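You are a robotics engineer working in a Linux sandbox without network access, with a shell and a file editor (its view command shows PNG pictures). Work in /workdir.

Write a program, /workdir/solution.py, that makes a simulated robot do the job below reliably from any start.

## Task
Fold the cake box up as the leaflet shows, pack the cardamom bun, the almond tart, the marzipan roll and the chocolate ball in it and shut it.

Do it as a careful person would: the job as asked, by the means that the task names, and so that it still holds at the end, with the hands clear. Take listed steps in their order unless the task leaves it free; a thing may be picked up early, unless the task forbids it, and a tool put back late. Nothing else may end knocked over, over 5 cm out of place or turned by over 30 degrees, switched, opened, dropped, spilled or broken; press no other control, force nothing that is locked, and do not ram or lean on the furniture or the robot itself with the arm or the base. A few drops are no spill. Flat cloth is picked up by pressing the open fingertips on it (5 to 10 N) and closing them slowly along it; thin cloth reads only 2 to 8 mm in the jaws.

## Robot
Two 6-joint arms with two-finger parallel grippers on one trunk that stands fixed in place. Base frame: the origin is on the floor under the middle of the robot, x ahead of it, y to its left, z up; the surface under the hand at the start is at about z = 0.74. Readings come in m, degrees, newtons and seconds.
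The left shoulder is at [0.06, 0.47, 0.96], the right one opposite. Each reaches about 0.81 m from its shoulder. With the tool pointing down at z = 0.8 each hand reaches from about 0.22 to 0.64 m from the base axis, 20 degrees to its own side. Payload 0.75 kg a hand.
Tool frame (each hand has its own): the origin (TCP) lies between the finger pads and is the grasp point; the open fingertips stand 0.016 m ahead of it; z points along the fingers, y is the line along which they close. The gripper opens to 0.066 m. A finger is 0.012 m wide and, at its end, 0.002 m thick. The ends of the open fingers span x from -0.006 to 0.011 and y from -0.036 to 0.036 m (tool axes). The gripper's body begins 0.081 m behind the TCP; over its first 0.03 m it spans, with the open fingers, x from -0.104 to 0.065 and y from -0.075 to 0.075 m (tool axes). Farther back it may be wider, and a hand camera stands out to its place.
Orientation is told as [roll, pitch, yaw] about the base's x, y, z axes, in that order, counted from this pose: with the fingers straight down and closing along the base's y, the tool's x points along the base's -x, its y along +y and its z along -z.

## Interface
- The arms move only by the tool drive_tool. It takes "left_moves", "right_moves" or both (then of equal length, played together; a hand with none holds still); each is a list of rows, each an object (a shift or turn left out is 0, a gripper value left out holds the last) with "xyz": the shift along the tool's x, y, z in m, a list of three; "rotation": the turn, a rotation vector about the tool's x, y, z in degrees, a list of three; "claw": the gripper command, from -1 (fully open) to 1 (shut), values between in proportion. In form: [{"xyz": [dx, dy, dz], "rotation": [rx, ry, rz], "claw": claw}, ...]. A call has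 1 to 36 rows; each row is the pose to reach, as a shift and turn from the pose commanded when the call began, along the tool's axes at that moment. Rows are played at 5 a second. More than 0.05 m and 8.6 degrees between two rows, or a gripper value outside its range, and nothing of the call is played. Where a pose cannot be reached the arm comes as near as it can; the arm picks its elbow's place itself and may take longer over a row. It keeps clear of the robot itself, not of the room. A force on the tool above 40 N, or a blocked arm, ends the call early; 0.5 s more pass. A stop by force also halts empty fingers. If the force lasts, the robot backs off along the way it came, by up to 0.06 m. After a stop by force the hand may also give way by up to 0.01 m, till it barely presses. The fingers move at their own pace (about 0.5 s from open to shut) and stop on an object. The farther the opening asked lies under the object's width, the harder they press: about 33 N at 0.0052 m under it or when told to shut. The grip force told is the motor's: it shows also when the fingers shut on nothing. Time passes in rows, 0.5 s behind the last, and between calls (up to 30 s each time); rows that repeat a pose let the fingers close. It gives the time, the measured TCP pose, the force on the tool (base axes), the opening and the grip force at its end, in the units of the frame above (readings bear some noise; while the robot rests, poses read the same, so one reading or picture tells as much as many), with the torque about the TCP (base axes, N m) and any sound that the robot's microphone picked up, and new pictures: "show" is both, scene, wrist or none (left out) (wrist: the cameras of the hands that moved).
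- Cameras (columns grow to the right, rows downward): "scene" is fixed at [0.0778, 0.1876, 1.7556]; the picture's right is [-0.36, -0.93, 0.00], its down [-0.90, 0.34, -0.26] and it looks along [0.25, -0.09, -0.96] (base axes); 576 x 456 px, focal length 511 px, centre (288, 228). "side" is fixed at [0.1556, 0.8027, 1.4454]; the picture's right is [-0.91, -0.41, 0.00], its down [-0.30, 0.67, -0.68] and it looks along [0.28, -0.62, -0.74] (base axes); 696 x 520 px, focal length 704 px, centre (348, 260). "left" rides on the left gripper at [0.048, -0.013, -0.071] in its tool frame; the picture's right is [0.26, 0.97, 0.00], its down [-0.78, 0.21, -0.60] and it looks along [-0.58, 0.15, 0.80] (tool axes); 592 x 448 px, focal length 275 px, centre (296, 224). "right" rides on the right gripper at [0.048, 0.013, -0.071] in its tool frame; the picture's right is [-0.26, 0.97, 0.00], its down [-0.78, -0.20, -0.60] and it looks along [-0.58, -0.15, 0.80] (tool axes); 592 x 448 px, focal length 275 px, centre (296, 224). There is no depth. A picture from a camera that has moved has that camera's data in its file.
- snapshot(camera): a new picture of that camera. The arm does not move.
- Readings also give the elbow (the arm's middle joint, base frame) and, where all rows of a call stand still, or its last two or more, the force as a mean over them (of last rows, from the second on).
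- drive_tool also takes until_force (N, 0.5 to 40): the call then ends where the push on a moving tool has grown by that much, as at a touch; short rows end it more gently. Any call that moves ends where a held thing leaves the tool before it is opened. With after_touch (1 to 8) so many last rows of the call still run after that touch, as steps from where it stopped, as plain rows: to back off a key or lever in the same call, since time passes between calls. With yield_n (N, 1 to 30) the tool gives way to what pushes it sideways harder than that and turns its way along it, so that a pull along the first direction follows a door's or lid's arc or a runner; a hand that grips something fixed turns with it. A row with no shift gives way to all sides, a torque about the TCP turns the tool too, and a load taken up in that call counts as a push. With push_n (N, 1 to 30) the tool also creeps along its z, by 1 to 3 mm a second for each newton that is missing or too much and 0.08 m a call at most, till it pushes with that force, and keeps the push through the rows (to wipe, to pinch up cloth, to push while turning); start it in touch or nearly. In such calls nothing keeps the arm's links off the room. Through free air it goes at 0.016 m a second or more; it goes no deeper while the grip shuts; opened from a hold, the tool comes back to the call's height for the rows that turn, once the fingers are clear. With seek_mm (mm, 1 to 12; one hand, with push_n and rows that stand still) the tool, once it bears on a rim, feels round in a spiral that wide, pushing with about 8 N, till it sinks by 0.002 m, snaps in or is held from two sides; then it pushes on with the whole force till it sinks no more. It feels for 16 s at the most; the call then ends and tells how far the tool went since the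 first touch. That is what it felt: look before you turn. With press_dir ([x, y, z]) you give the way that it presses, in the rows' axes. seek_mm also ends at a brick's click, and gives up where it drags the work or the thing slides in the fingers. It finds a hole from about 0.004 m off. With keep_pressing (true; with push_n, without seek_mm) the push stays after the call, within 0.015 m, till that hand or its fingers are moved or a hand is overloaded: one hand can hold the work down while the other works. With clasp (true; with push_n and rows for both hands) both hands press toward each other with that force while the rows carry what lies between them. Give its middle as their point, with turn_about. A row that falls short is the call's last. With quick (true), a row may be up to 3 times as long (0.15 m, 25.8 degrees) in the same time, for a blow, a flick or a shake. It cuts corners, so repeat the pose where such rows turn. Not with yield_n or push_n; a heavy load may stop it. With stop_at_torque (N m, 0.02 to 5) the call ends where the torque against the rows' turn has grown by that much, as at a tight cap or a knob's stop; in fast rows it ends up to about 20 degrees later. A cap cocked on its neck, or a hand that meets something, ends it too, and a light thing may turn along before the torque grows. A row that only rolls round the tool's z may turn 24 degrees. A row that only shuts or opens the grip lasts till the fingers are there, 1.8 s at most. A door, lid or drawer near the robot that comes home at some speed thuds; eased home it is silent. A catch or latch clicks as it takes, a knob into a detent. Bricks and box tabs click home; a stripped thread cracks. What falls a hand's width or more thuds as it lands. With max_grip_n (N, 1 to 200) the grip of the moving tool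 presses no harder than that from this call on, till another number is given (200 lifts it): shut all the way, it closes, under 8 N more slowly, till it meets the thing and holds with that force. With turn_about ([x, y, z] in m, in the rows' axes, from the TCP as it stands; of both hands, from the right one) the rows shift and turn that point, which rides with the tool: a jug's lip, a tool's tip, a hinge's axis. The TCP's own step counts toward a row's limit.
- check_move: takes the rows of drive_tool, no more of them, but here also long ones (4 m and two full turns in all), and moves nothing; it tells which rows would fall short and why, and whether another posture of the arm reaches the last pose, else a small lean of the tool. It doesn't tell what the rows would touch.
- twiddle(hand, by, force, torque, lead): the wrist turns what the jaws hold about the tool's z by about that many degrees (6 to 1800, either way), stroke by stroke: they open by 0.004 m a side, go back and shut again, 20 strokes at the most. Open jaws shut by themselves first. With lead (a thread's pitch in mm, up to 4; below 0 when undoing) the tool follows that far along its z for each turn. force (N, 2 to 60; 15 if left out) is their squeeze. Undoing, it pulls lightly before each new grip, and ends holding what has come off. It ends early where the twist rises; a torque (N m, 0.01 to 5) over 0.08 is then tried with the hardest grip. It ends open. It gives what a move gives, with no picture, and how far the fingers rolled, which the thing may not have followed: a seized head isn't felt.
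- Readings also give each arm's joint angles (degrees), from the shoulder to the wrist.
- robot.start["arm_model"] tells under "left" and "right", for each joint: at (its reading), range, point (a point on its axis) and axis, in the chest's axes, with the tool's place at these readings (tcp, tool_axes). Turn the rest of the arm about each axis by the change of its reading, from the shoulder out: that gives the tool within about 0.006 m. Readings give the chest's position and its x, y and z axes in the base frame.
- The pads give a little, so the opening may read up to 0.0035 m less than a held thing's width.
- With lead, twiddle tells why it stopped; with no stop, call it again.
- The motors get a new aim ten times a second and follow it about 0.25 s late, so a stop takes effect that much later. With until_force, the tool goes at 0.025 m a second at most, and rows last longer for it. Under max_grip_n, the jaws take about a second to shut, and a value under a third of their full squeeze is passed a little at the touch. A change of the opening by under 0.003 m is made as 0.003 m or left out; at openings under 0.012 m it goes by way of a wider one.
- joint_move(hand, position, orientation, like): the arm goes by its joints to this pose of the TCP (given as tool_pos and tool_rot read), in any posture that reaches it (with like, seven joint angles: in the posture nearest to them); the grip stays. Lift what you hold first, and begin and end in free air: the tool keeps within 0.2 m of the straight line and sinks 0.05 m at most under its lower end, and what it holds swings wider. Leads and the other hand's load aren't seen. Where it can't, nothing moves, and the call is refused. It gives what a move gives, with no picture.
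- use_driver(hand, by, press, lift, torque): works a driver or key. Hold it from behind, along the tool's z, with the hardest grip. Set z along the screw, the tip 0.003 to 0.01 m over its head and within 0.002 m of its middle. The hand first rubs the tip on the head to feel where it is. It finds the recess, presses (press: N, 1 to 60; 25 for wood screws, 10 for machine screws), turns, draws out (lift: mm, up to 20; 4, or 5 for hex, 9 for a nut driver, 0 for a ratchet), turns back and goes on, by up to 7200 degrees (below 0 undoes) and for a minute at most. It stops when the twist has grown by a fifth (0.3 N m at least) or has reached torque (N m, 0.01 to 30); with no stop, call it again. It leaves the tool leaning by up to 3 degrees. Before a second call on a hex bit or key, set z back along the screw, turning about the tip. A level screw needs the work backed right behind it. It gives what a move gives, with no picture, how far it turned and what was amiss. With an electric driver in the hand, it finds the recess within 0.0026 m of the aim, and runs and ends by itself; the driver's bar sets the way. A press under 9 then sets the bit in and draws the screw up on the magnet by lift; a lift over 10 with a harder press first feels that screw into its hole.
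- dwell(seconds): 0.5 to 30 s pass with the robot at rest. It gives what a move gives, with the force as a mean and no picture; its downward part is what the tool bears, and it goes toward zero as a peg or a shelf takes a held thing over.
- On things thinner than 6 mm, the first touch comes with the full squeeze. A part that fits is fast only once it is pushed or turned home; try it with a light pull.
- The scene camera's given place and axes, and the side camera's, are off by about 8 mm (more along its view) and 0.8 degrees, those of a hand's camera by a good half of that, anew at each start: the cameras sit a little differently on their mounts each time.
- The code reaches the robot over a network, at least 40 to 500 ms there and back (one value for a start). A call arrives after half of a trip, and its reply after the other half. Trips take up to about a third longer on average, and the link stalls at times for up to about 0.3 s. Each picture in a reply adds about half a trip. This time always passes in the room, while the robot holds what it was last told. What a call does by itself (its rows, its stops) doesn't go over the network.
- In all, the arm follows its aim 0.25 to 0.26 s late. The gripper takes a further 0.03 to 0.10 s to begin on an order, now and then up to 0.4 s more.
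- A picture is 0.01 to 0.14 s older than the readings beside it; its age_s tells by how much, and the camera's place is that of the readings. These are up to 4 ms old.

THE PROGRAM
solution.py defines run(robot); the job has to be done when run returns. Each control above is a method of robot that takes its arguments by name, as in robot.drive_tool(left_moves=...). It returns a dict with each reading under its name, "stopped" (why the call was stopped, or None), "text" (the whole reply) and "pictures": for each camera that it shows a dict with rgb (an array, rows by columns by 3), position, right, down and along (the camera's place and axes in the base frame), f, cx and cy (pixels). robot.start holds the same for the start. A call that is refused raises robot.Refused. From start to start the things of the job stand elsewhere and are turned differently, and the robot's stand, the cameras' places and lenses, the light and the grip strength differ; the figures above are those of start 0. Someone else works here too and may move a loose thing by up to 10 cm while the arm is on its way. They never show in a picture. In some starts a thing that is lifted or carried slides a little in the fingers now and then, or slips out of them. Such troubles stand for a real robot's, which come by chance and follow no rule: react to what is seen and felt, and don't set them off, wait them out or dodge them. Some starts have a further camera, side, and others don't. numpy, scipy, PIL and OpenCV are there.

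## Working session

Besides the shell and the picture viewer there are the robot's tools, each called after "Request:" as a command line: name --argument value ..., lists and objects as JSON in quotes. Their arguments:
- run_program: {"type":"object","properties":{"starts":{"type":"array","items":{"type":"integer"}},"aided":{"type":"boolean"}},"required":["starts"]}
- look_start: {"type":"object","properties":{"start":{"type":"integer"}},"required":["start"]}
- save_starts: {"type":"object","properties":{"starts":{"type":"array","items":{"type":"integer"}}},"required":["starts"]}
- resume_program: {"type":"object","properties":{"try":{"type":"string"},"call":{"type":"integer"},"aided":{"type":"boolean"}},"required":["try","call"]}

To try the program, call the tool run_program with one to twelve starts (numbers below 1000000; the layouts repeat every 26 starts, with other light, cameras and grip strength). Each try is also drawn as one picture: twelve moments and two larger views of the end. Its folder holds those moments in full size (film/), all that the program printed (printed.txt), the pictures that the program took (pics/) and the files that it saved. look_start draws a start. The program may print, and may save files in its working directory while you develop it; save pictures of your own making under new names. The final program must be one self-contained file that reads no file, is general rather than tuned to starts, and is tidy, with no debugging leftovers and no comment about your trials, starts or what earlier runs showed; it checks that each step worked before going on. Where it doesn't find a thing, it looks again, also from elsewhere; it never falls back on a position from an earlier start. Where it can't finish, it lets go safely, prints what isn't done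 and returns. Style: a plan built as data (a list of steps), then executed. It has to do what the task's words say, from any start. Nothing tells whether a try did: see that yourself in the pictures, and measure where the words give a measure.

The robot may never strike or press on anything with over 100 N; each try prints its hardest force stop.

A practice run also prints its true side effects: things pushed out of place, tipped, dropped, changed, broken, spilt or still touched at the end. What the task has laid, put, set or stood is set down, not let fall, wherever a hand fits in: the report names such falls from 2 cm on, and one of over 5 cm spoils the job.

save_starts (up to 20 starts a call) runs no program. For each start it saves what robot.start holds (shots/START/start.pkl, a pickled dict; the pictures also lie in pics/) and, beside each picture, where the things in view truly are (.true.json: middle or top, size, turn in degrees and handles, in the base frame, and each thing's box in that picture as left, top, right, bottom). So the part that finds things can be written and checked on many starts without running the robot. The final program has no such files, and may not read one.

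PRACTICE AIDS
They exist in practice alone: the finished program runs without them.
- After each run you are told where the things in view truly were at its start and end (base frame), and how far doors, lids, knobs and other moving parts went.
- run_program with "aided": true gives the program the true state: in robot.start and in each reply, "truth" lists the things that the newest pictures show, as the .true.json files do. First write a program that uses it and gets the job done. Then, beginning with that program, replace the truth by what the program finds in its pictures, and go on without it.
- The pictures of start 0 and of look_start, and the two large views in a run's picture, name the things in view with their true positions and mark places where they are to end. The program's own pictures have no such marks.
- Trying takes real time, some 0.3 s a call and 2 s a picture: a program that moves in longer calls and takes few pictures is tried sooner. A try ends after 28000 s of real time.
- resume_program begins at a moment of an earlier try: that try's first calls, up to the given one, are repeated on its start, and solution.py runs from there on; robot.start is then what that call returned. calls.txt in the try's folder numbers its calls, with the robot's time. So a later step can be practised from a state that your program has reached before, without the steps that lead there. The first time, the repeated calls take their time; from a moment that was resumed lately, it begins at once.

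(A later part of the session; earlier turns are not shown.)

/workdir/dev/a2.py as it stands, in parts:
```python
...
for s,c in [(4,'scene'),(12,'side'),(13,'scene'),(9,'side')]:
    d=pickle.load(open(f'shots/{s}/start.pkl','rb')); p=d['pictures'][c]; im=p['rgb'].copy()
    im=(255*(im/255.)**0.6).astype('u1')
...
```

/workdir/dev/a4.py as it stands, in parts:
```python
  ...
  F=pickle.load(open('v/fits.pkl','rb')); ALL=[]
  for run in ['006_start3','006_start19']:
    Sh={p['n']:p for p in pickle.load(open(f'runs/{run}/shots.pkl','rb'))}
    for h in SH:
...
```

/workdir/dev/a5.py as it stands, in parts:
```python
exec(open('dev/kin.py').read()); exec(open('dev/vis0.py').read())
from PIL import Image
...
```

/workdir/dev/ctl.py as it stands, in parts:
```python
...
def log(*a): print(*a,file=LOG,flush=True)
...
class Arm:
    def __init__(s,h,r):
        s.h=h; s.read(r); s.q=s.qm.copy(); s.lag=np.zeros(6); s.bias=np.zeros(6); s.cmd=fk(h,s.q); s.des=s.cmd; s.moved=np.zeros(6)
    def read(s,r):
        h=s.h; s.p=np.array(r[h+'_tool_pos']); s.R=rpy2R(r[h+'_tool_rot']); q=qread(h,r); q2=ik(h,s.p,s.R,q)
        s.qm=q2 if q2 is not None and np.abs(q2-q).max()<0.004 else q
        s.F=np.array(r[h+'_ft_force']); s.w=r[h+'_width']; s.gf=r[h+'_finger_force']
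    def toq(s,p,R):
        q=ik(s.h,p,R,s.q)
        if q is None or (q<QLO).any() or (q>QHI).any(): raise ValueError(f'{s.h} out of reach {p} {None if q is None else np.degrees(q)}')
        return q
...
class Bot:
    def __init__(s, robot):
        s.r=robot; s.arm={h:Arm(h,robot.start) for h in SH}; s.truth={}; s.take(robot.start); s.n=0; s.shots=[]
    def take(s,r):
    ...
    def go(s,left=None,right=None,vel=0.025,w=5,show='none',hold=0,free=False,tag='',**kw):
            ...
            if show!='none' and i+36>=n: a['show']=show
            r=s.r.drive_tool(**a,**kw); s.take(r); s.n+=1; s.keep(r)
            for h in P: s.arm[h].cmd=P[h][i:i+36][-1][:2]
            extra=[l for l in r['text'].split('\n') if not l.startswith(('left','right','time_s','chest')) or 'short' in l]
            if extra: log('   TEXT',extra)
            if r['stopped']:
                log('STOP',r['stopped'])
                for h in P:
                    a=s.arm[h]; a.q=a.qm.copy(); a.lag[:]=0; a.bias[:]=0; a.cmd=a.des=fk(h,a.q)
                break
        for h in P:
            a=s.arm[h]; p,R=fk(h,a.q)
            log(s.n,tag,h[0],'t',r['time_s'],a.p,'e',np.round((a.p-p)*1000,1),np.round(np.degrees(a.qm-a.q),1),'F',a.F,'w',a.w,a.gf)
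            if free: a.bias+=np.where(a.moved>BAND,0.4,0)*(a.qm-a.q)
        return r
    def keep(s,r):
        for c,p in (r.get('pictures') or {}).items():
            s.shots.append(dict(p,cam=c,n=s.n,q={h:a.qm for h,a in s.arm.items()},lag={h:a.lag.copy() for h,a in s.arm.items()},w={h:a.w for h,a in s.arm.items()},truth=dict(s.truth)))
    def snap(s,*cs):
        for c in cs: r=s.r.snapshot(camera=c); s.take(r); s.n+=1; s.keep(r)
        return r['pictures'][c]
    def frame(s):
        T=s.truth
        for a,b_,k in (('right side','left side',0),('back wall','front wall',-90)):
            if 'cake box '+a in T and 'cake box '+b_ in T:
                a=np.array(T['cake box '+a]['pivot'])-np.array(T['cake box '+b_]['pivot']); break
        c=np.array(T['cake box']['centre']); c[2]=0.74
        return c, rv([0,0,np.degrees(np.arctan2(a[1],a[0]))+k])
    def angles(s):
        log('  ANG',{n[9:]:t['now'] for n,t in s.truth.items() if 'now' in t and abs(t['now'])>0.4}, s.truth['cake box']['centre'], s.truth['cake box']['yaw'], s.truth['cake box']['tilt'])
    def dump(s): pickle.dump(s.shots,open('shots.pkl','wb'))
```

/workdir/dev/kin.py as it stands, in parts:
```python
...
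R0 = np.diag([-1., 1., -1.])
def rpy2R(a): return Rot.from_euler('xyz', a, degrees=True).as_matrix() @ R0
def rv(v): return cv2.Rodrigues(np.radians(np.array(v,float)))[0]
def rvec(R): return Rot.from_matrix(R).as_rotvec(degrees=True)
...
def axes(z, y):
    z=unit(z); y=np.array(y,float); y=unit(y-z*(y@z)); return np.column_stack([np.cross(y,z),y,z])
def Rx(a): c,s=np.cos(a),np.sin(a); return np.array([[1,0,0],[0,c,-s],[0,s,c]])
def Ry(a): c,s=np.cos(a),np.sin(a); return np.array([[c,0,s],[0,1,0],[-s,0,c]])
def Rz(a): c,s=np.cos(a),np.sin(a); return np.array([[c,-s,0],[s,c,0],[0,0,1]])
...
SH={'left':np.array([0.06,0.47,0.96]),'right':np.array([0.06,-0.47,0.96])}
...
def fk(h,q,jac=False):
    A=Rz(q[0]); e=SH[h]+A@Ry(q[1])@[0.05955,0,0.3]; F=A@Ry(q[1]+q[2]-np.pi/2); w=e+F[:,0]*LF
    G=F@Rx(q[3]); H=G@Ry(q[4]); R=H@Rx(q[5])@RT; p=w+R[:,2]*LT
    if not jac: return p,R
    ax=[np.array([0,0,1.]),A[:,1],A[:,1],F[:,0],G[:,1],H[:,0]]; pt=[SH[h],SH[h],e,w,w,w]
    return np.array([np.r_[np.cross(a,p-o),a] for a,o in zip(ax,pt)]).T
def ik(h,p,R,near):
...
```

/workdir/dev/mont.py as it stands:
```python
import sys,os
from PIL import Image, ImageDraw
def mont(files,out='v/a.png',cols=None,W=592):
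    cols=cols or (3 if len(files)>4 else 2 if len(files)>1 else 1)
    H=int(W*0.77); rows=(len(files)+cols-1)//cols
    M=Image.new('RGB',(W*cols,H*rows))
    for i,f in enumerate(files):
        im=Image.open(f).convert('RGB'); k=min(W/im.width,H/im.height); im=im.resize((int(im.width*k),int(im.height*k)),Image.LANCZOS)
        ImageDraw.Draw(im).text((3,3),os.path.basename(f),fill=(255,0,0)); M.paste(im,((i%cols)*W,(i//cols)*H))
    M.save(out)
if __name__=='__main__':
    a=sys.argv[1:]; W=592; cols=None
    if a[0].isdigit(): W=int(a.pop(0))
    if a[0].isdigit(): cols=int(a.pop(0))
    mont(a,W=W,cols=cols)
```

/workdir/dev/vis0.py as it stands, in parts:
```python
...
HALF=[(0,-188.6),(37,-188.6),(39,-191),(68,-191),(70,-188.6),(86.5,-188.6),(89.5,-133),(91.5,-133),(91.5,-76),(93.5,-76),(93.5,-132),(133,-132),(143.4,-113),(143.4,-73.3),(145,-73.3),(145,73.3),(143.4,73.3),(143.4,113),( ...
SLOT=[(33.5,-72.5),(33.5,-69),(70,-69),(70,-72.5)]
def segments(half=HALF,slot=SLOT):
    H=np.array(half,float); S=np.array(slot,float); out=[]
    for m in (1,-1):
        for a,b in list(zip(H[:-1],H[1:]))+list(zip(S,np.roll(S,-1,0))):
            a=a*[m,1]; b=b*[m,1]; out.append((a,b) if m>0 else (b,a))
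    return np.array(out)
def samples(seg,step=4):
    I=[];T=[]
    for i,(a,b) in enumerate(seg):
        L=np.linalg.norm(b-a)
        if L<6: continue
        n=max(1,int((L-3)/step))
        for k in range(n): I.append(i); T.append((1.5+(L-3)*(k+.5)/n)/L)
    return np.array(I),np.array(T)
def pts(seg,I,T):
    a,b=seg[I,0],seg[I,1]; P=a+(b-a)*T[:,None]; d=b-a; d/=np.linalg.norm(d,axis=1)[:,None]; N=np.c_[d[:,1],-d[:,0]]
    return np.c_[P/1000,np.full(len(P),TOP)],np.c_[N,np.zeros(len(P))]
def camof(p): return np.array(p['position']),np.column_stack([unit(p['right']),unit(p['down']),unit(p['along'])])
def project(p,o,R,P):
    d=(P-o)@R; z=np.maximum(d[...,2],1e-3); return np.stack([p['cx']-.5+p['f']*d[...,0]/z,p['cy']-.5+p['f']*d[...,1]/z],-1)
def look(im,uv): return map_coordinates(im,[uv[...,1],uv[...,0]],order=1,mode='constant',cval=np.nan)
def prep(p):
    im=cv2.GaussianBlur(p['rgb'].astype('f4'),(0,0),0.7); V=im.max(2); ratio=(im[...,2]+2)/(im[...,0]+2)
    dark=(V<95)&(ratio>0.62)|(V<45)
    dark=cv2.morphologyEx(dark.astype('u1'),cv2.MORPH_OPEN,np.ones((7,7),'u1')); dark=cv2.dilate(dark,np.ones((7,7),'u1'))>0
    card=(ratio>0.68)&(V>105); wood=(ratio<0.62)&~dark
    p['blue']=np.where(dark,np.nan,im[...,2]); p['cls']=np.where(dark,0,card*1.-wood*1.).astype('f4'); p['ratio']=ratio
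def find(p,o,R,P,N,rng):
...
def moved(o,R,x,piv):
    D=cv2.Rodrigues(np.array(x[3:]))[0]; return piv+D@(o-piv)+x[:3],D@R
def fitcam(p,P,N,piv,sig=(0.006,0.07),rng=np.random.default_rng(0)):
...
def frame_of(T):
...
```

View /workdir/v/a.png

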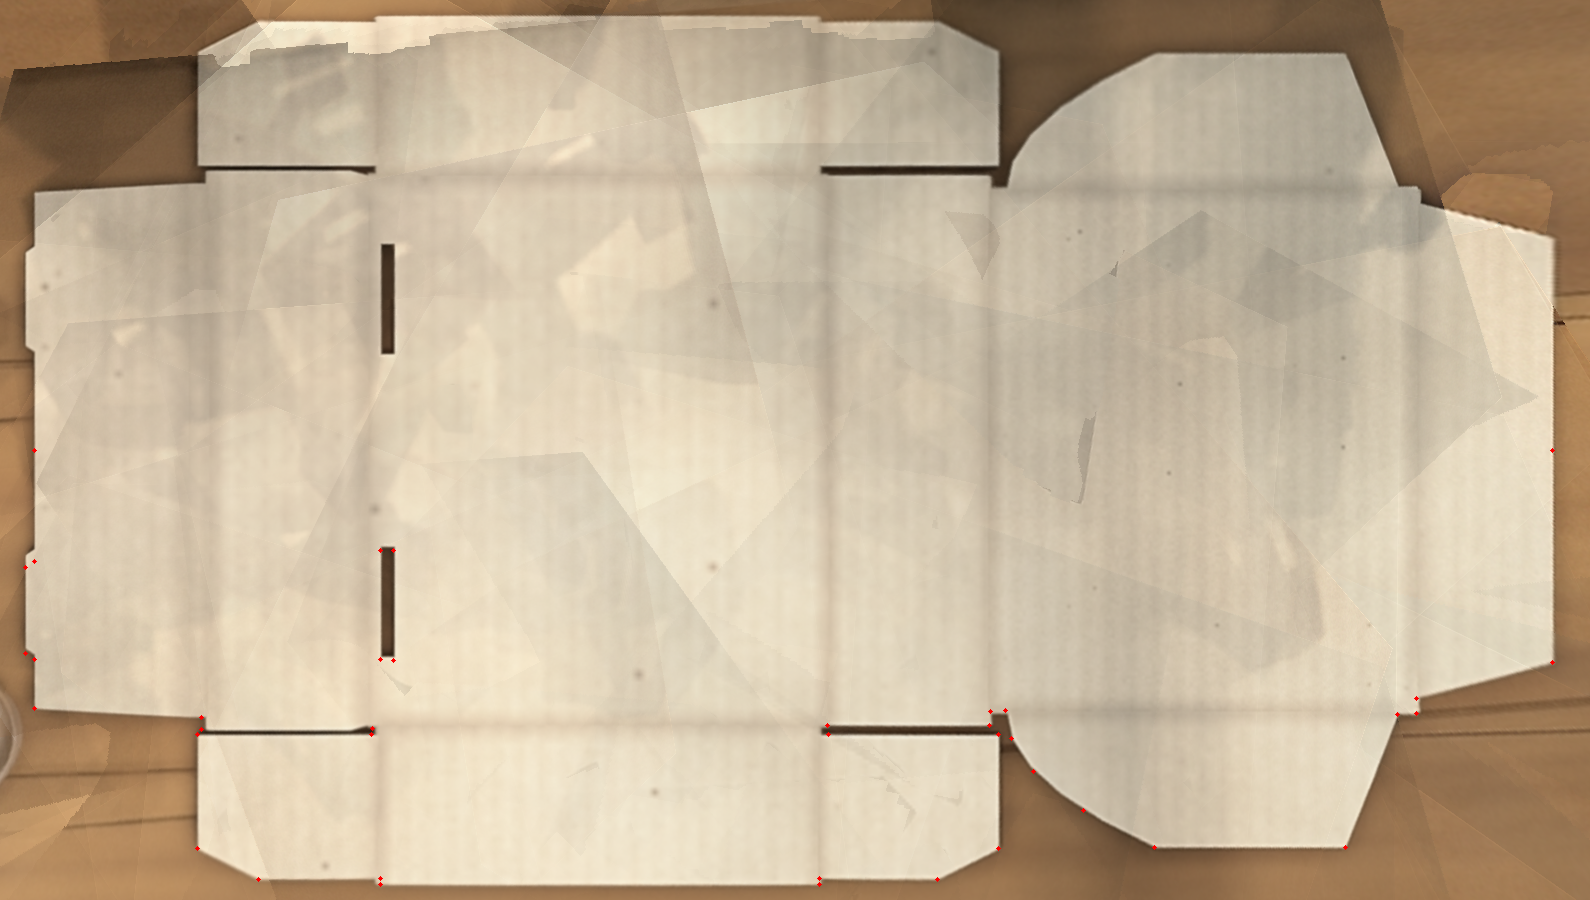

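```bash
cd /workdir; python3 - <<'E'
import re
s=open('dev/vis0.py').read()
s=re.sub(r'HALF=.*','HALF=[(0,-188),(32.5,-188),(35,-191),(67.3,-191),(69.8,-188),(86.2,-188),(89.2,-131),(93.3,-131),(93.3,-82),(91.8,-76),(91.8,-74.3),(94.9,-74.3),(94.9,-133.5),(132.9,-133.5),(143,-113.2),(143,-74.3),(144.9,-74.3),(144.9,74.3),(143,74.3),(143,113.2),(132.9,133.5),(94.9,133.5),(94.9,74.3),(91.8,74.3),(91.8,131),(87.5,131),(87.5,136),(96.3,138),(105,143.5),(114,153),(122,165),(132.4,185.5),(132.4,249.1),(88,266.6),(88,274),(82.5,274),(70.8,318.3),(0,318.3)]',s,count=1)
s=re.sub(r'SLOT=\[.*','SLOT=[(32.3,-72.3),(32.3,-68),(68.8,-68),(68.8,-72.3)]',s,count=1)
open('dev/vis0.py','w').write(s)
E
cat > dev/a6.py <<'E'
exec(open('dev/kin.py').read()); exec(open('dev/vis0.py').read())
from PIL import Image
from scipy.sparse import lil_matrix
np.set_printoptions(precision=2)
items=[]
for s in range(26):
    d=pickle.load(open(f'shots/{s}/start.pkl','rb'))
    for h in SH:
        p=d['pictures'][h]; tp,tR=np.array(d[h+'_tool_pos']),rpy2R(d[h+'_tool_rot']); items.append((p,tp,tR,d[h+'_width'],len(items)))
g=len(items)
for run in ['006_start3','006_start19']:
    S=pickle.load(open(f'runs/{run}/shots.pkl','rb'))
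    for h in SH:
        for k,p in enumerate([p for p in S if p['cam']==h]):
            if k%6<2: items.append((p,*fk(h,p['q'][h]),p['w'][h],g))
        g+=1
for p,tp,tR,w,_ in items:
    o,R=camof(p); p['mo']=tR.T@(o-tp); p['mR']=tR.T@R; p['V']=cv2.GaussianBlur(p['rgb'].astype('f4').mean(2),(0,0),.6)
for k in (0,1): print(np.mean([it[0]['mo'] for it in items[k:52:2]],0)*1000,np.std([it[0]['mo'] for it in items[k:52:2]],0)*1000)
def model(m,w):
    xa,xb,t,dx1,dy1,dx3,y0,zb=m; P=[];Q=[]
    for sg in (1,-1):
        for a,b,n in (((xa,t,16),(xa+dx1*35,t+dy1*35,16-35),14),((xa,0,16),(xb,0,zb),5),((xb,0,zb),(xb+dx3*35,0,zb-35),14)):
            a,b=np.array(a),np.array(b)
            for u in np.linspace(.12 if n>5 else .2,1 if n>5 else .8,n):
                P.append((a+(b-a)*u+[0,w*500+y0,0])*[1,sg,1]); Q.append((b-a)*[1,sg,1])
    return np.array(P)/1000,np.array(Q)/1000
def cam(p,x): return p['mo']+x[:3],cv2.Rodrigues(x[3:].copy())[0]@p['mR']
def ffind(p,o,R,P,Q,w,rng):
    uv=project(p,o,R,P); t=project(p,o,R,P+Q*.01)-uv; n=np.c_[t[:,1],-t[:,0]]; n/=np.linalg.norm(n,axis=1)[:,None]
    c=project(p,o,R,np.c_[0*P[:,0]+.002,np.sign(P[:,1])*(w/2+.003),0*P[:,0]+.002]); n*=np.sign(((uv-c)*n).sum(1))[:,None]
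    s=np.arange(-rng-1,rng+1.01,.5); pr=np.nan_to_num(look(p['V'],uv[:,None]+n[:,None]*s[None,:,None])); d=pr[:,2:]-pr[:,:-2]; s=s[1:-1]
    k=(d*(pr[:,:-2]<130)).argmax(1); i=np.arange(len(k)); kk=np.clip(k[:,None]+np.arange(-3,4),0,len(s)-1); ww=np.maximum(d[i[:,None],kk],0)**2; off=(ww*s[kk]).sum(1)/(ww.sum(1)+1e-9)
    return uv+n*off[:,None],n,d[i,k]>15
m=np.array([8.,-4,2,.15,.33,-.15,0,16]); X=np.zeros((g,6)); sg=np.repeat([.003,.005],3)
for r in (22,12,6,3,2):
    M=[ffind(p,*cam(p,X[i]),*model(m,w),w,r) for p,_,_,w,i in items]
    def f(y):
        Xs=y[8:].reshape(-1,6); c={}
        out=[(Xs/sg).ravel()*.5]
        for (p,_,_,w,i),(uv,n,ok) in zip(items,M):
            if w not in c: c[w]=model(y[:8],w)[0]
            out.append(((project(p,*cam(p,Xs[i]),c[w][ok])-uv[ok])*n[ok]).sum(1))
        return np.concatenate(out)
    y=np.r_[m,X.ravel()]; A=lil_matrix((len(f(y)),len(y)),dtype=int); k=X.size; A[np.arange(k),np.arange(k)+8]=1; A[k:,:8]=1
    for it,mm in zip(items,M): n=mm[2].sum(); A[k:k+n,8+6*it[4]:14+6*it[4]]=1; k+=n
    res=least_squares(f,y,jac_sparsity=A,loss='soft_l1',f_scale=.5,x_scale=np.r_[1,1,1,.05,.05,.05,1,1,np.tile(sg,g)],max_nfev=25); m=res.x[:8]; X=res.x[8:].reshape(-1,6)
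    print(m,np.median(np.abs(res.fun[X.size:])))
u=[1e3]*3+[57.3]*3
print(X.mean(0)*u,X.std(0)*u); print(X[-4:]*u)
ims=[]
for p,_,_,w,i in items[52:58]+items[:2]:
    im=cv2.resize(p['rgb'],None,fx=2,fy=2)
    for v in project(p,*cam(p,X[i]),model(m,w)[0]): cv2.circle(im,(int(v[0]*2+1),int(v[1]*2+1)),1,(255,0,0),-1)
    ims.append(im[240:560,260:960])
Image.fromarray(np.vstack([np.hstack(ims[i:i+2]) for i in range(0,8,2)])).save('v/a.png')
E
time python3 dev/a6.py
```

```text
[ 48.14 -12.68 -70.76] [0.28 0.47 0.15]
[ 48.15  12.64 -70.75] [0.63 0.55 0.64]
[ 7.3  -3.78  0.06  0.23  0.34 -0.17  1.2  14.48] 0.317877051828952
[ 7.32 -3.76 -0.58  0.23  0.34 -0.17  1.34 16.37] 0.2063510657750388
[ 7.41 -3.63 -0.59  0.23  0.34 -0.17  1.25 16.21] 0.19533168661133113
[ 7.35 -3.73 -0.63  0.23  0.34 -0.17  1.33 16.26] 0.19112614938460054
[ 7.32 -3.78 -0.65  0.23  0.34 -0.17  1.36 16.24] 0.18466540568673434
[-0.08 -0.39 -4.19  0.02  0.01  0.03] [3.41 3.17 4.67 1.54 0.4  0.62]
[[  1.48  -0.83 -11.84   1.16   0.64   0.67]
 [  1.29  -4.09  -3.13  -1.52   0.84  -1.04]
 [ -1.17  -2.16  -8.49   0.77   0.91  -0.14]
 [  2.03   1.16  -1.02  -0.56   1.07   0.3 ]]
real	0m16.692s
user	0m16.577s
sys	0m0.245s
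```

View /workdir/v/a.png

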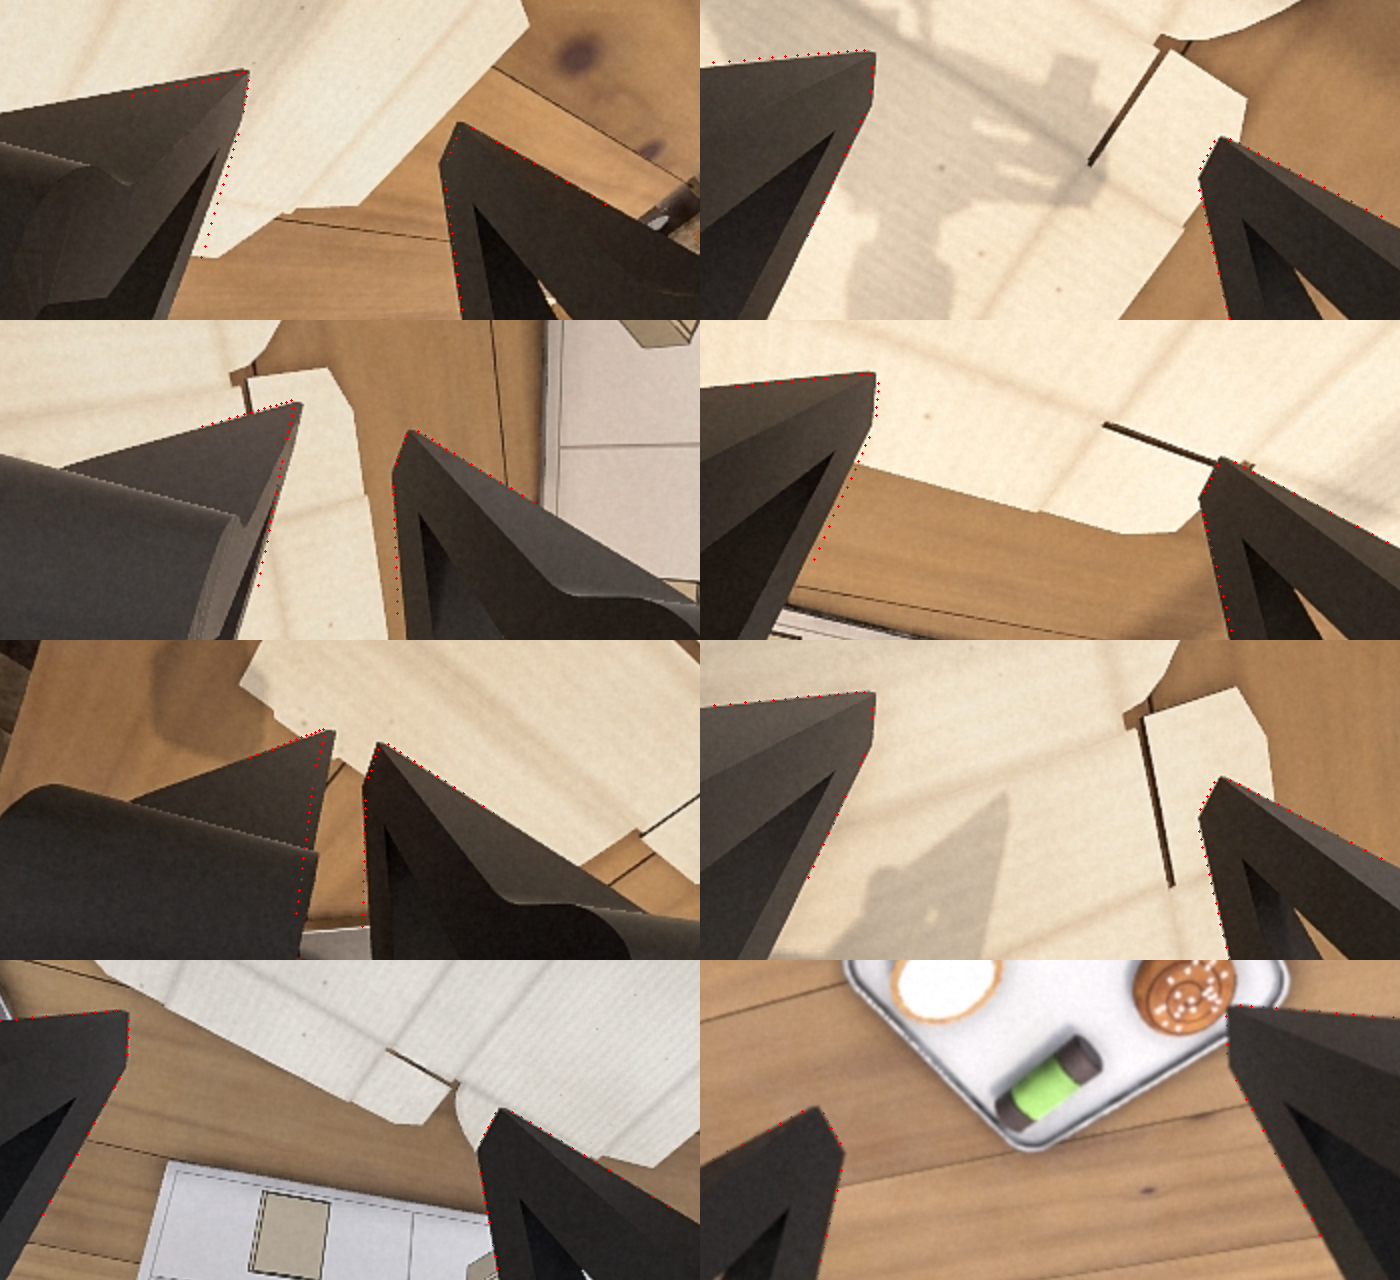

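```bash
cd /workdir; python3 - <<'E'
s=open('dev/a6.py').read()
s=s.replace("def model(m,w):","""MR={}
for k,h in enumerate(SH):
    MR[h]=Rot.from_matrix([it[0]['mR'] for it in items[k:52:2]]).mean().as_matrix(); print(np.round(MR[h].T,4).tolist(),np.std([rvec(it[0]['mR']@MR[h].T) for it in items[k:52:2]],0))
for it in items:
    p=it[0]; h='left' if p['mo'][1]<0 else 'right'; p['mo']=np.array([48.15,12.66*(-1 if h=='left' else 1),-70.75])/1000; p['mR']=MR[h]
def model(m,w):""")
s=s.replace("xa,xb,t,dx1,dy1,dx3,y0,zb=m;","xa,xb,t,dx1,dy1,dx3,y0,dy3=m; zb=16;").replace("(xb+dx3*35,0,zb-35)","(xb+dx3*35,dy3*35,zb-35)").replace("-.15,0,16])","-.15,0,0])").replace("1,1,np.tile","1,.05,np.tile")
s=s.replace("return uv+n*off[:,None],n,d[i,k]>15","return uv+n*off[:,None],n,(d[i,k]>15)&((w>0.05)|(P[:,1]*p['mo'][1]<0)|((P[:,0]>0.0075)&(P[:,2]>-0.005)))")
open('dev/a6.py','w').write(s)
E
time python3 dev/a6.py
```

```text
[ 48.14 -12.68 -70.76] [0.28 0.47 0.15]
[ 48.15  12.64 -70.75] [0.63 0.55 0.64]
[[0.256, 0.9667, -0.0001], [-0.7754, 0.2053, -0.5971], [-0.5772, 0.1529, 0.8022]] [0.07 0.06 0.07]
[[-0.256, 0.9667, -0.0002], [-0.7756, -0.2055, -0.5968], [-0.577, -0.1526, 0.8024]] [0.07 0.07 0.07]
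[ 7.89 -1.76  2.73  0.21  0.38 -0.32 -0.07  0.08] 0.20303796925228246
[ 8.08 -1.69  2.18  0.21  0.41 -0.35 -0.03  0.1 ] 0.09300831122359532
[ 8.13 -1.67  2.09  0.21  0.42 -0.35 -0.02  0.1 ] 0.0861029115542069
[ 8.14 -1.66  2.11  0.21  0.42 -0.35 -0.03  0.1 ] 0.08453374586764809
[ 8.14 -1.66  2.12  0.21  0.42 -0.35 -0.03  0.1 ] 0.08247231180022291
[-0.1  -0.72 -0.71  0.02  0.03 -0.06] [3.58 2.24 5.81 0.37 0.38 0.54]
[[ 1.16 -3.24 -7.21 -0.19  0.35  0.28]
 [ 1.42 -0.31  2.72  0.42  0.03 -0.01]
 [-0.36 -1.94 -3.96  0.44  0.59  0.31]
 [ 3.62  0.89  4.32 -0.03 -0.01 -0.11]]
real	0m17.173s
user	0m17.143s
sys	0m0.228s
```

```bash
cd /workdir
cat > dev/cal0.py <<'E'
MO={'left':np.array([48.15,-12.66,-70.75])/1000,'right':np.array([48.15,12.66,-70.75])/1000}
MR={h:Rot.from_matrix(np.array([[0.256*s,0.9667,0],[-0.7755,0.2054*s,-0.597],[-0.5771,0.1528*s,0.8023]]).T).as_matrix() for h,s in (('left',1),('right',-1))}
TIP=np.array([0.0032,0,0.016])
def fmodel(w):
    P=[];Q=[]
    for sg in (1,-1):
        for a,d,n in (((8.14,2.12,16),(7.35,14.7,-35),14),((8.14,0,16),(-9.8,0,0),5),((-1.66,0,16),(-12.25,3.5,-35),14)):
            for u in np.linspace(.12 if n>5 else .2,1 if n>5 else .8,n): P.append((np.array(a)+np.array(d)*u+[0,w*500,0])*[1,sg,1]); Q.append(np.array(d)*[1,sg,1])
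    return np.array(P)/1000,np.array(Q)/1000
def mount(h,x): return MO[h]+x[:3],cv2.Rodrigues(np.array(x[3:6]))[0]@MR[h]
def ffind(p,o,R,P,Q,w,rng):
    V=cv2.GaussianBlur(p['rgb'].astype('f4').mean(2),(0,0),.6)
    uv=project(p,o,R,P); t=project(p,o,R,P+Q*.01)-uv; n=np.c_[t[:,1],-t[:,0]]; n/=np.linalg.norm(n,axis=1)[:,None]
    c=project(p,o,R,np.c_[0*P[:,0]+.002,np.sign(P[:,1])*(w/2+.003),0*P[:,0]+.002]); n*=np.sign(((uv-c)*n).sum(1))[:,None]
    s=np.arange(-rng-1,rng+1.01,.5); pr=np.nan_to_num(look(V,uv[:,None]+n[:,None]*s[None,:,None])); d=pr[:,2:]-pr[:,:-2]; s=s[1:-1]
    k=(d*(pr[:,:-2]<130)).argmax(1); i=np.arange(len(k)); kk=np.clip(k[:,None]+np.arange(-3,4),0,len(s)-1); ww=np.maximum(d[i[:,None],kk],0)**2; off=(ww*s[kk]).sum(1)/(ww.sum(1)+1e-9)
    return uv+n*off[:,None],n,d[i,k]>15
def fitmount(h,S):
    x=np.zeros(6); sg=np.array([.004,.003,.006,.007,.007,.007]); P,Q=fmodel(0.066)
    for r in (24,10,4,2):
        M=[ffind(p,*mount(h,x),P,Q,0.066,r) for p in S]
        x=least_squares(lambda y: np.concatenate([y/sg*.5]+[((project(p,*mount(h,y),P[ok])-uv[ok])*n[ok]).sum(1) for p,(uv,n,ok) in zip(S,M)]),x,loss='soft_l1',f_scale=.5,x_scale=sg).x
    return x
def grav(q):
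    A=Rz(q[0]); e=A@Ry(q[1])@[0.05955,0,0.3]; F=A@Ry(q[1]+q[2]-np.pi/2); w=e+F[:,0]*LF; G=F@Rx(q[3]); H=G@Ry(q[4])
    m=0.96*0.1*H[:,0]; m3=m+0.96*(w-e)+0.135*F[:,0]; m2=m3+(1.69+.55)*e
    return -9.81*np.array([0]+[v[1]*a[0]-v[0]*a[1] for v,a in ((m2,A[:,1]),(m3,A[:,1]),(m,F[:,0]),(m,G[:,1]))]+[0])
def dqof(x,q): return x[6:12]+x[12:18]*grav(q)
def camera(p,x):
    h=p['cam']; q=p['q'][h]; tp,tR=fk(h,q+dqof(x,q)); o,R=mount(h,x); return tp+tR@o,tR@R
def calibrate(h,S,c,B):
    seg=segments(); P,N=pts(seg,*samples(seg)); P=P@B.T+c; N=N@B.T
    xm=fitmount(h,S); sg=np.r_[[.0005]*3,[.003]*3,.02,.02,.02,.03,.04,.06,1e-6,.001,.001,.006,.006,1e-6]; x0=np.r_[xm,np.zeros(12)]; E=[]
    for p in S:
        prep(p); o,R=camera(p,x0); p2=dict(p,position=o,right=R[:,0],down=R[:,1],along=R[:,2]); tp,tR=fk(h,p['q'][h]); piv=tp+tR@TIP
        y,_,_,_,_,sd=fitcam(p2,P,N,piv,(0.005,0.045)); E.append(moved(o,R,y,piv)+(sd,))
    def f0(y):
        r=[(y-x0)/sg]
        for p,(o1,R1,sd) in zip(S,E):
            o,R=camera(p,y); r.append(np.r_[(o-o1)/(sd[:3].max()+.003),np.radians(rvec(R@R1.T))/(sd[3:].max()+.006)])
        return np.concatenate(r)
    x=least_squares(f0,x0,loss='soft_l1',x_scale=sg).x
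    for r in (8,4,3):
        M=[find(p,*camera(p,x),P,N,r) for p in S]
        res=least_squares(lambda y: np.concatenate([(y-x0)/sg]+[((project(p,*camera(p,y),P[ok])-uv[ok])*n[ok]).sum(1)*.3 for p,(uv,n,ok) in zip(S,M)]),x,loss='soft_l1',f_scale=.3,x_scale=sg,max_nfev=12); x=res.x
    log('CAL',h,np.round(x[:3]*1e3,1),np.round((x-x0)[:3]*1e3,1),np.round(np.degrees(x[3:]),2),np.mean(np.abs(res.fun[18:]))/.3,[m[2].sum() for m in M])
    return x
E
python3 - <<'E'
s=open('dev/ctl.py').read()
s=s.replace("s.des=s.cmd; s.moved=np.zeros(6)","s.moved=np.zeros(6); s.x=np.zeros(18); s.des=s.tip(s.q)\n    def tip(s,q):\n        p,R=fk(s.h,q+dqof(s.x,q)); return p+R@TIP,R")
s=s.replace("q=ik(s.h,p,R,s.q)\n","q=ik(s.h,p-R@TIP,R,s.q)\n        if q is not None: q=q-dqof(s.x,q)\n")
s=s.replace("a.cmd=a.des=fk(h,a.q)","a.cmd=fk(h,a.q); a.des=a.tip(a.q)")
s=s.replace("""a=s.arm[h]; p,R=fk(h,a.q)
            log(s.n,tag,h[0],'t',r['time_s'],a.p,'e',np.round((a.p-p)*1000,1),np.round(np.degrees(a.qm-a.q),1),'F',a.F,'w',a.w,a.gf)""","""a=s.arm[h]; p,R=a.tip(a.qm)
            log(s.n,tag,h[0],'t',r['time_s'],np.round(s.B.T@(p-s.c)*1000,1),'e',np.round(s.B.T@(p-a.des[0])*1000,1),'F',np.round(s.B.T@a.F),'w',a.w,a.gf)""")
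s=s.replace("s.n=0; s.shots=[]","s.n=0; s.shots=[]; s.c,s.B=s.frame()")
s=s.replace("""        T=s.truth
        for a,b_""","""        return frame_of(s.truth)
        for a,b_""")
s+='''    def W(s,x,y,z): return s.c+s.B@np.array([x,y,z])/1000
    def O(s,z,y): return s.B@axes(z,y)
    def jgo(s,show='none',**goal):
        way={}; Q={h:(s.arm[h].q.copy(),s.arm[h].toq(*g[:2])) for h,g in goal.items()}
        n=int(max(np.abs(b-a).max() for a,b in Q.values())/0.08)+1
        for h,(a,b) in Q.items(): way[h]=[s.arm[h].tip(a+(b-a)*i/n)+tuple(goal[h][2:]) for i in range(1,n+1)]
        return s.go(**way,free=True,hold=1,vel=0.04,w=7.5,show=show)
    def save(s,name):
        pickle.dump(dict(arm={h:a.__dict__ for h,a in s.arm.items()},truth=s.truth,n=s.n,c=s.c,B=s.B),open(name+'.ck','wb')); log('CHECKPOINT',name,s.n)
def load(robot,f):
    d=pickle.load(open('/workdir/runs/'+f+'.ck','rb')); b=Bot.__new__(Bot); b.r=robot; b.shots=[]; b.arm={}
    for h,v in d.pop('arm').items(): b.arm[h]=Arm.__new__(Arm); b.arm[h].__dict__=v
    b.__dict__.update(d); return b
def lean(az,a,spin):
    "tool leaning by a toward azimuth az (the way it points); spin = heading of tool y"
    return rv(a*np.array([np.sin(np.radians(az)),-np.cos(np.radians(az)),0]))@rv([0,0,spin-90])@R0
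def prefix(robot):
    b=Bot(robot); W=b.W; B=b.B
    park={'left':(np.array([0.30,0.42,0.98]),R0),'right':(np.array([0.30,-0.35,0.98]),R0)}
    b.jgo(**park); b.snap('scene','side')
    for p,R in [(W(50,150,130),lean(0,0,0)),(W(60,60,110),lean(-90,30,30)),(W(60,-60,100),lean(-60,20,90)),(W(20,60,110),lean(180,25,90)),(W(-40,120,130),lean(180,15,170)),(W(40,200,130),lean(90,15,140))]:
        b.jgo(left=(p,B@R,0.066),show='wrist')
    b.jgo(left=park['left'])
    for p,R in [(W(60,-120,130),lean(90,15,90)),(W(60,-20,100),lean(70,40,130)),(W(0,-30,110),lean(110,30,180)),(W(20,-80,90),lean(90,35,60)),(W(-20,-160,110),lean(90,5,170))]:
        b.jgo(right=(p,B@R,0.066),show='wrist')
    for h,a in b.arm.items(): a.x=calibrate(h,[p for p in b.shots if p['cam']==h],b.c,b.B); a.des=a.tip(a.q)
    b.save('cal'); return b
'''
open('dev/ctl.py','w').write(s)
E
cat > mk.sh <<'E'
cat dev/kin.py dev/vis0.py dev/cal0.py dev/ctl.py dev/$1.py > solution.py
E
cat > dev/e4.py <<'E'
def run(robot):
    b=prefix(robot); W=b.W; B=b.B
    H=B@lean(80,35,0+180)
    b.go(right=[(W(0,-70,40),H,0.0)],free=True,hold=1)
    for z in (20,10,5,0,-5,-10): b.go(right=[(W(0,-70,z),H)],tag=f'z{z}')
    b.save('held')
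    L=B@lean(180,10,0)
    b.jgo(left=(W(160,50,80),L,0.0))
    b.go(left=[(W(156,50,20),L)],free=True,hold=1)
    for z in (10,5,0,-3): b.go(left=[(W(156,50,z),L)],tag=f'z{z}')
    b.snap('left'); b.save('down')
    for x in (150,145,140,135,130): b.go(left=[(W(x,50,-2),L)],tag=f'x{x}')
    b.snap('left','scene'); b.angles()
    for x,z in ((130,4),(130,10),(128,18),(122,28)): b.go(left=[(W(x,50,z),L)],tag=f'x{x}',show='wrist'); b.angles()
    b.snap('side')
E
sh mk.sh e4
```

```text
(no output)
```

Request:
run_program --starts '[19]' --aided true

```text
start 19: the program ran to its end; ended at 84 s after 41 calls; force stops 0; side effects: cake box is still touched; picture: runs/007_start19/film.png
truly, at the start (base frame, m): cake box middle [0.314, 0.13, 0.741], turned -5.0 degrees; cardamom bun middle [0.374, -0.297, 0.757], turned 47.0 degrees; cake box inside top [0.314, 0.132, 0.743], turned -5.0 degrees; almond tart middle [0.364, -0.173, 0.757], turned 131.0 degrees; marzipan roll middle [0.304, -0.236, 0.756], turned 142.0 degrees; chocolate ball middle [0.433, -0.238, 0.759], turned 47.0 degrees; cake box front wall middle [0.305, 0.027, 0.741], turned to -0.0 degrees (shut 90.0, open 0.0); cake box wall top middle [0.303, -0.002, 0.741], turned to -0.0 degrees (shut 90.0, open 0.0); cake box right front ear middle [0.423, 0.018, 0.741], turned to -0.0 degrees (shut 90.0, open 0.0); cake box right side middle [0.432, 0.12, 0.741], turned to -0.0 degrees (shut 90.0, open 0.0); cake box inner wall middle [0.3, -0.032, 0.741], turned to -0.0 degrees (shut 90.0, open 0.0); cake box left front ear middle [0.188, 0.038, 0.741], turned to -0.0 degrees (shut 90.0, open 0.0); cake box back wall middle [0.323, 0.233, 0.741], turned to -0.0 degrees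 (shut 90.0, open 0.0); cake box left side middle [0.196, 0.14, 0.741], turned to -0.0 degrees (shut 90.0, open 0.0); cake box right back ear middle [0.44, 0.223, 0.741], turned to 0.0 degrees (shut 90.0, open 0.0); cake tray middle [0.367, -0.235, 0.745], turned 47.0 degrees
truly, at the end (base frame, m): cake box middle [0.308, 0.139, 0.742], turned 0.0 degrees; cardamom bun middle [0.374, -0.297, 0.757], turned 47.0 degrees; cake box inside top [0.308, 0.141, 0.743], turned 0.0 degrees; almond tart middle [0.364, -0.173, 0.757], turned 131.0 degrees; marzipan roll middle [0.304, -0.236, 0.756], turned 142.0 degrees; chocolate ball middle [0.433, -0.238, 0.759], turned 47.0 degrees; cake box front wall middle [0.309, 0.036, 0.742], turned to 0.9 degrees (shut 90.0, open 0.0); cake box right side middle [0.427, 0.14, 0.742], turned to 0.4 degrees (shut 90.0, open 0.0); cake box wall top middle [0.309, 0.006, 0.742], turned to -0.0 degrees (shut 90.0, open 0.0); cake box right back ear middle [0.426, 0.242, 0.742], turned to -0.0 degrees (shut 90.0, open 0.0); cake box inner wall middle [0.309, -0.023, 0.743], turned to -0.0 degrees (shut 90.0, open 0.0); cake box right front ear middle [0.427, 0.037, 0.742], turned to 0.6 degrees (shut 90.0, open 0.0); cake box left front ear middle [0.191, 0.036, 0.742], turned to 0.9 degrees (shut 90.0, open 0.0); cake box left side middle [0.19, 0.139, 0.742], turned to 0.0 degrees (shut 90.0, open 0.0); cake box back wall middle [0.308, 0.243, 0.742], turned to -0.1 degrees (shut 90.0, open 0.0); cake box right lid wing middle [0.415, 0.344, 0.742], turned to 0.0 degrees (shut 90.0, open 0.0)
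truly, parts that move: cake box front wall turns from 90 (shut) to 0 (open) degrees: -0 at the start, -0 to 0.9 on the way, 0.9 at the end; cake box wall top turns from 90 (shut) to 0 (open) degrees: -0 at the start, -0 to -0 on the way, -0 at the end; cake box right front ear turns from 90 (shut) to 0 (open) degrees: -0 at the start, -0 to 0.6 on the way, 0.6 at the end; cake box right side turns from 90 (shut) to 0 (open) degrees: -0 at the start, -0 to 6 on the way, 0.4 at the end; cake box inner wall turns from 90 (shut) to 0 (open) degrees: -0 at the start, -0 to -0 on the way, -0 at the end; cake box left front ear turns from 90 (shut) to 0 (open) degrees: -0 at the start, -0 to 0.9 on the way, 0.9 at the end; cake box back wall turns from 90 (shut) to 0 (open) degrees: -0 at the start, -1.1 to -0 on the way, -0.1 at the end; cake box left side turns from 90 (shut) to 0 (open) degrees: -0 at the start, -0 to -0 on the way, 0 at the end
```

```bash
cd /workdir; tail -n +13 runs/007_start19/log.txt | cut -c1-200; python3 dev/mont.py 500 3 $(ls runs/007_start19/pics/*.png | tail -8)
```

```text
14  r t 48.1 [ 21.8 -80.2  88.1] e [ 1.8 -0.2 -1.9] F [ 8. 15. -5.] w 0.066 0.0
15  r t 52.9 [ -20.6 -160.7  109.7] e [-0.6 -0.7 -0.3] F [ 0.  0. -8.] w 0.066 0.1
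CAL left [-0.2 -2.  -4.4] [-0.1  0.1 -0.2] [ 0.49  0.68  0.25  0.29 -0.11  0.2  -0.39 -0.06  0.65 -0.    0.    0.    0.01  0.03  0.  ] 0.1734769988361144 [np.int64(272), np.int64(232), np.int64(124), 
CAL right [4.1 1.1 4.2] [ 0.2 -0.2  0. ] [-0.11 -0.17  0.02 -0.17  0.18 -0.19 -0.02  0.98 -4.42  0.   -0.02 -0.   -0.03 -0.05  0.  ] 0.24433873029310962 [np.int64(170), np.int64(169), np.int64(195), n
CHECKPOINT cal 15
16  r t 57.4 [  3.2 -72.   38.6] e [ 3.2 -2.  -1.4] F [1. 4. 4.] w 0.0 21.7
17 z20 r t 58.4 [  1.8 -73.2  18.4] e [ 1.8 -3.2 -1.6] F [ -5. -10.   6.] w 0.0 22.0
18 z10 r t 59.3 [  2.7 -71.5   9.9] e [ 2.7 -1.5 -0.1] F [ -6. -11.   7.] w 0.0 22.2
19 z5 r t 60.3 [  3.1 -70.    6.2] e [3.1 0.  1.2] F [-6. -8.  7.] w 0.0 21.6
20 z0 r t 61.3 [  4.1 -68.6   6. ] e [4.1 1.4 6. ] F [-5. -9.  8.] w 0.0 21.7
21 z-5 r t 62.3 [  4.7 -66.8   5.5] e [ 4.7  3.2 10.5] F [ -7. -13.  15.] w 0.0 21.1
22 z-10 r t 63.3 [  6.4 -64.4   5.9] e [ 6.4  5.6 15.9] F [ -6. -14.  16.] w 0.0 21.7
CHECKPOINT held 22
23  l t 67.5 [156.8  48.3  75. ] e [-3.2 -1.7 -5. ] F [-19.  12.  -0.] w 0.0 20.0
24  l t 69.0 [155.3  48.9  16.4] e [-0.7 -1.1 -3.6] F [ 6. -2.  4.] w 0.0 19.4
25 z10 l t 70.0 [154.9  48.7   8.3] e [-1.1 -1.3 -1.7] F [ 4. -2.  4.] w 0.0 20.0
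26 z5 l t 71.0 [154.4  48.8   2.9] e [-1.6 -1.2 -2.1] F [ 4. -2.  4.] w 0.0 20.2
27 z0 l t 72.0 [153.5  49.5  -0.5] e [-2.5 -0.5 -0.5] F [-7.  5.  8.] w 0.0 20.0
28 z-3 l t 73.0 [153.6  49.5  -0.5] e [-2.4 -0.5  2.5] F [-14.   9.  12.] w 0.0 20.5
CHECKPOINT down 29
30 x150 l t 74.4 [153.5  49.5  -0.5] e [ 3.5 -0.5  1.5] F [ 21. -10.  -4.] w 0.0 20.0
31 x145 l t 75.3 [148.6  49.7  -0.4] e [ 3.6 -0.3  1.6] F [21. -9. -4.] w 0.0 19.8
32 x140 l t 76.3 [146.2  52.   -0.5] e [6.2 2.  1.5] F [23. -8.  0.] w 0.0 20.4
33 x135 l t 77.3 [142.9  55.   -0.4] e [7.9 5.  1.6] F [24. -8. -0.] w 0.0 20.3
34 x130 l t 78.3 [139.1  58.   -0.3] e [9.1 8.  1.7] F [24. -6.  0.] w 0.0 20.1
  ANG {} [0.311, 0.139, 0.742] -1.0 0
37 x130 l t 80.1 [136.2  60.4   2.4] e [ 6.2 10.4 -1.6] F [14. -1. -8.] w 0.0 19.2
  ANG {'right side': 2.7} [0.309, 0.139, 0.742] 0.0 0
38 x130 l t 81.2 [135.6  60.6   7.3] e [ 5.6 10.6 -2.7] F [17. -3. -8.] w 0.0 20.0
  ANG {'front wall': 0.9, 'right front ear': 0.5, 'right side': 6.0, 'left front ear': 0.9, 'back wall': -1.1} [0.309, 0.139, 0.743] 0.0 1
39 x128 l t 82.4 [126.1  51.4  14.9] e [-1.9  1.4 -3.1] F [15. -9. -6.] w 0.0 20.1
  ANG {'front wall': 0.9, 'right front ear': 0.6, 'left front ear': 0.9} [0.308, 0.139, 0.742] 0.0 0
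40 x122 l t 83.5 [119.3  52.   26. ] e [-2.7  2.  -2. ] F [15. -9. -6.] w 0.0 19.5
  ANG {'front wall': 0.9, 'right front ear': 0.6, 'left front ear': 0.9} [0.308, 0.139, 0.742] 0.0 0
```

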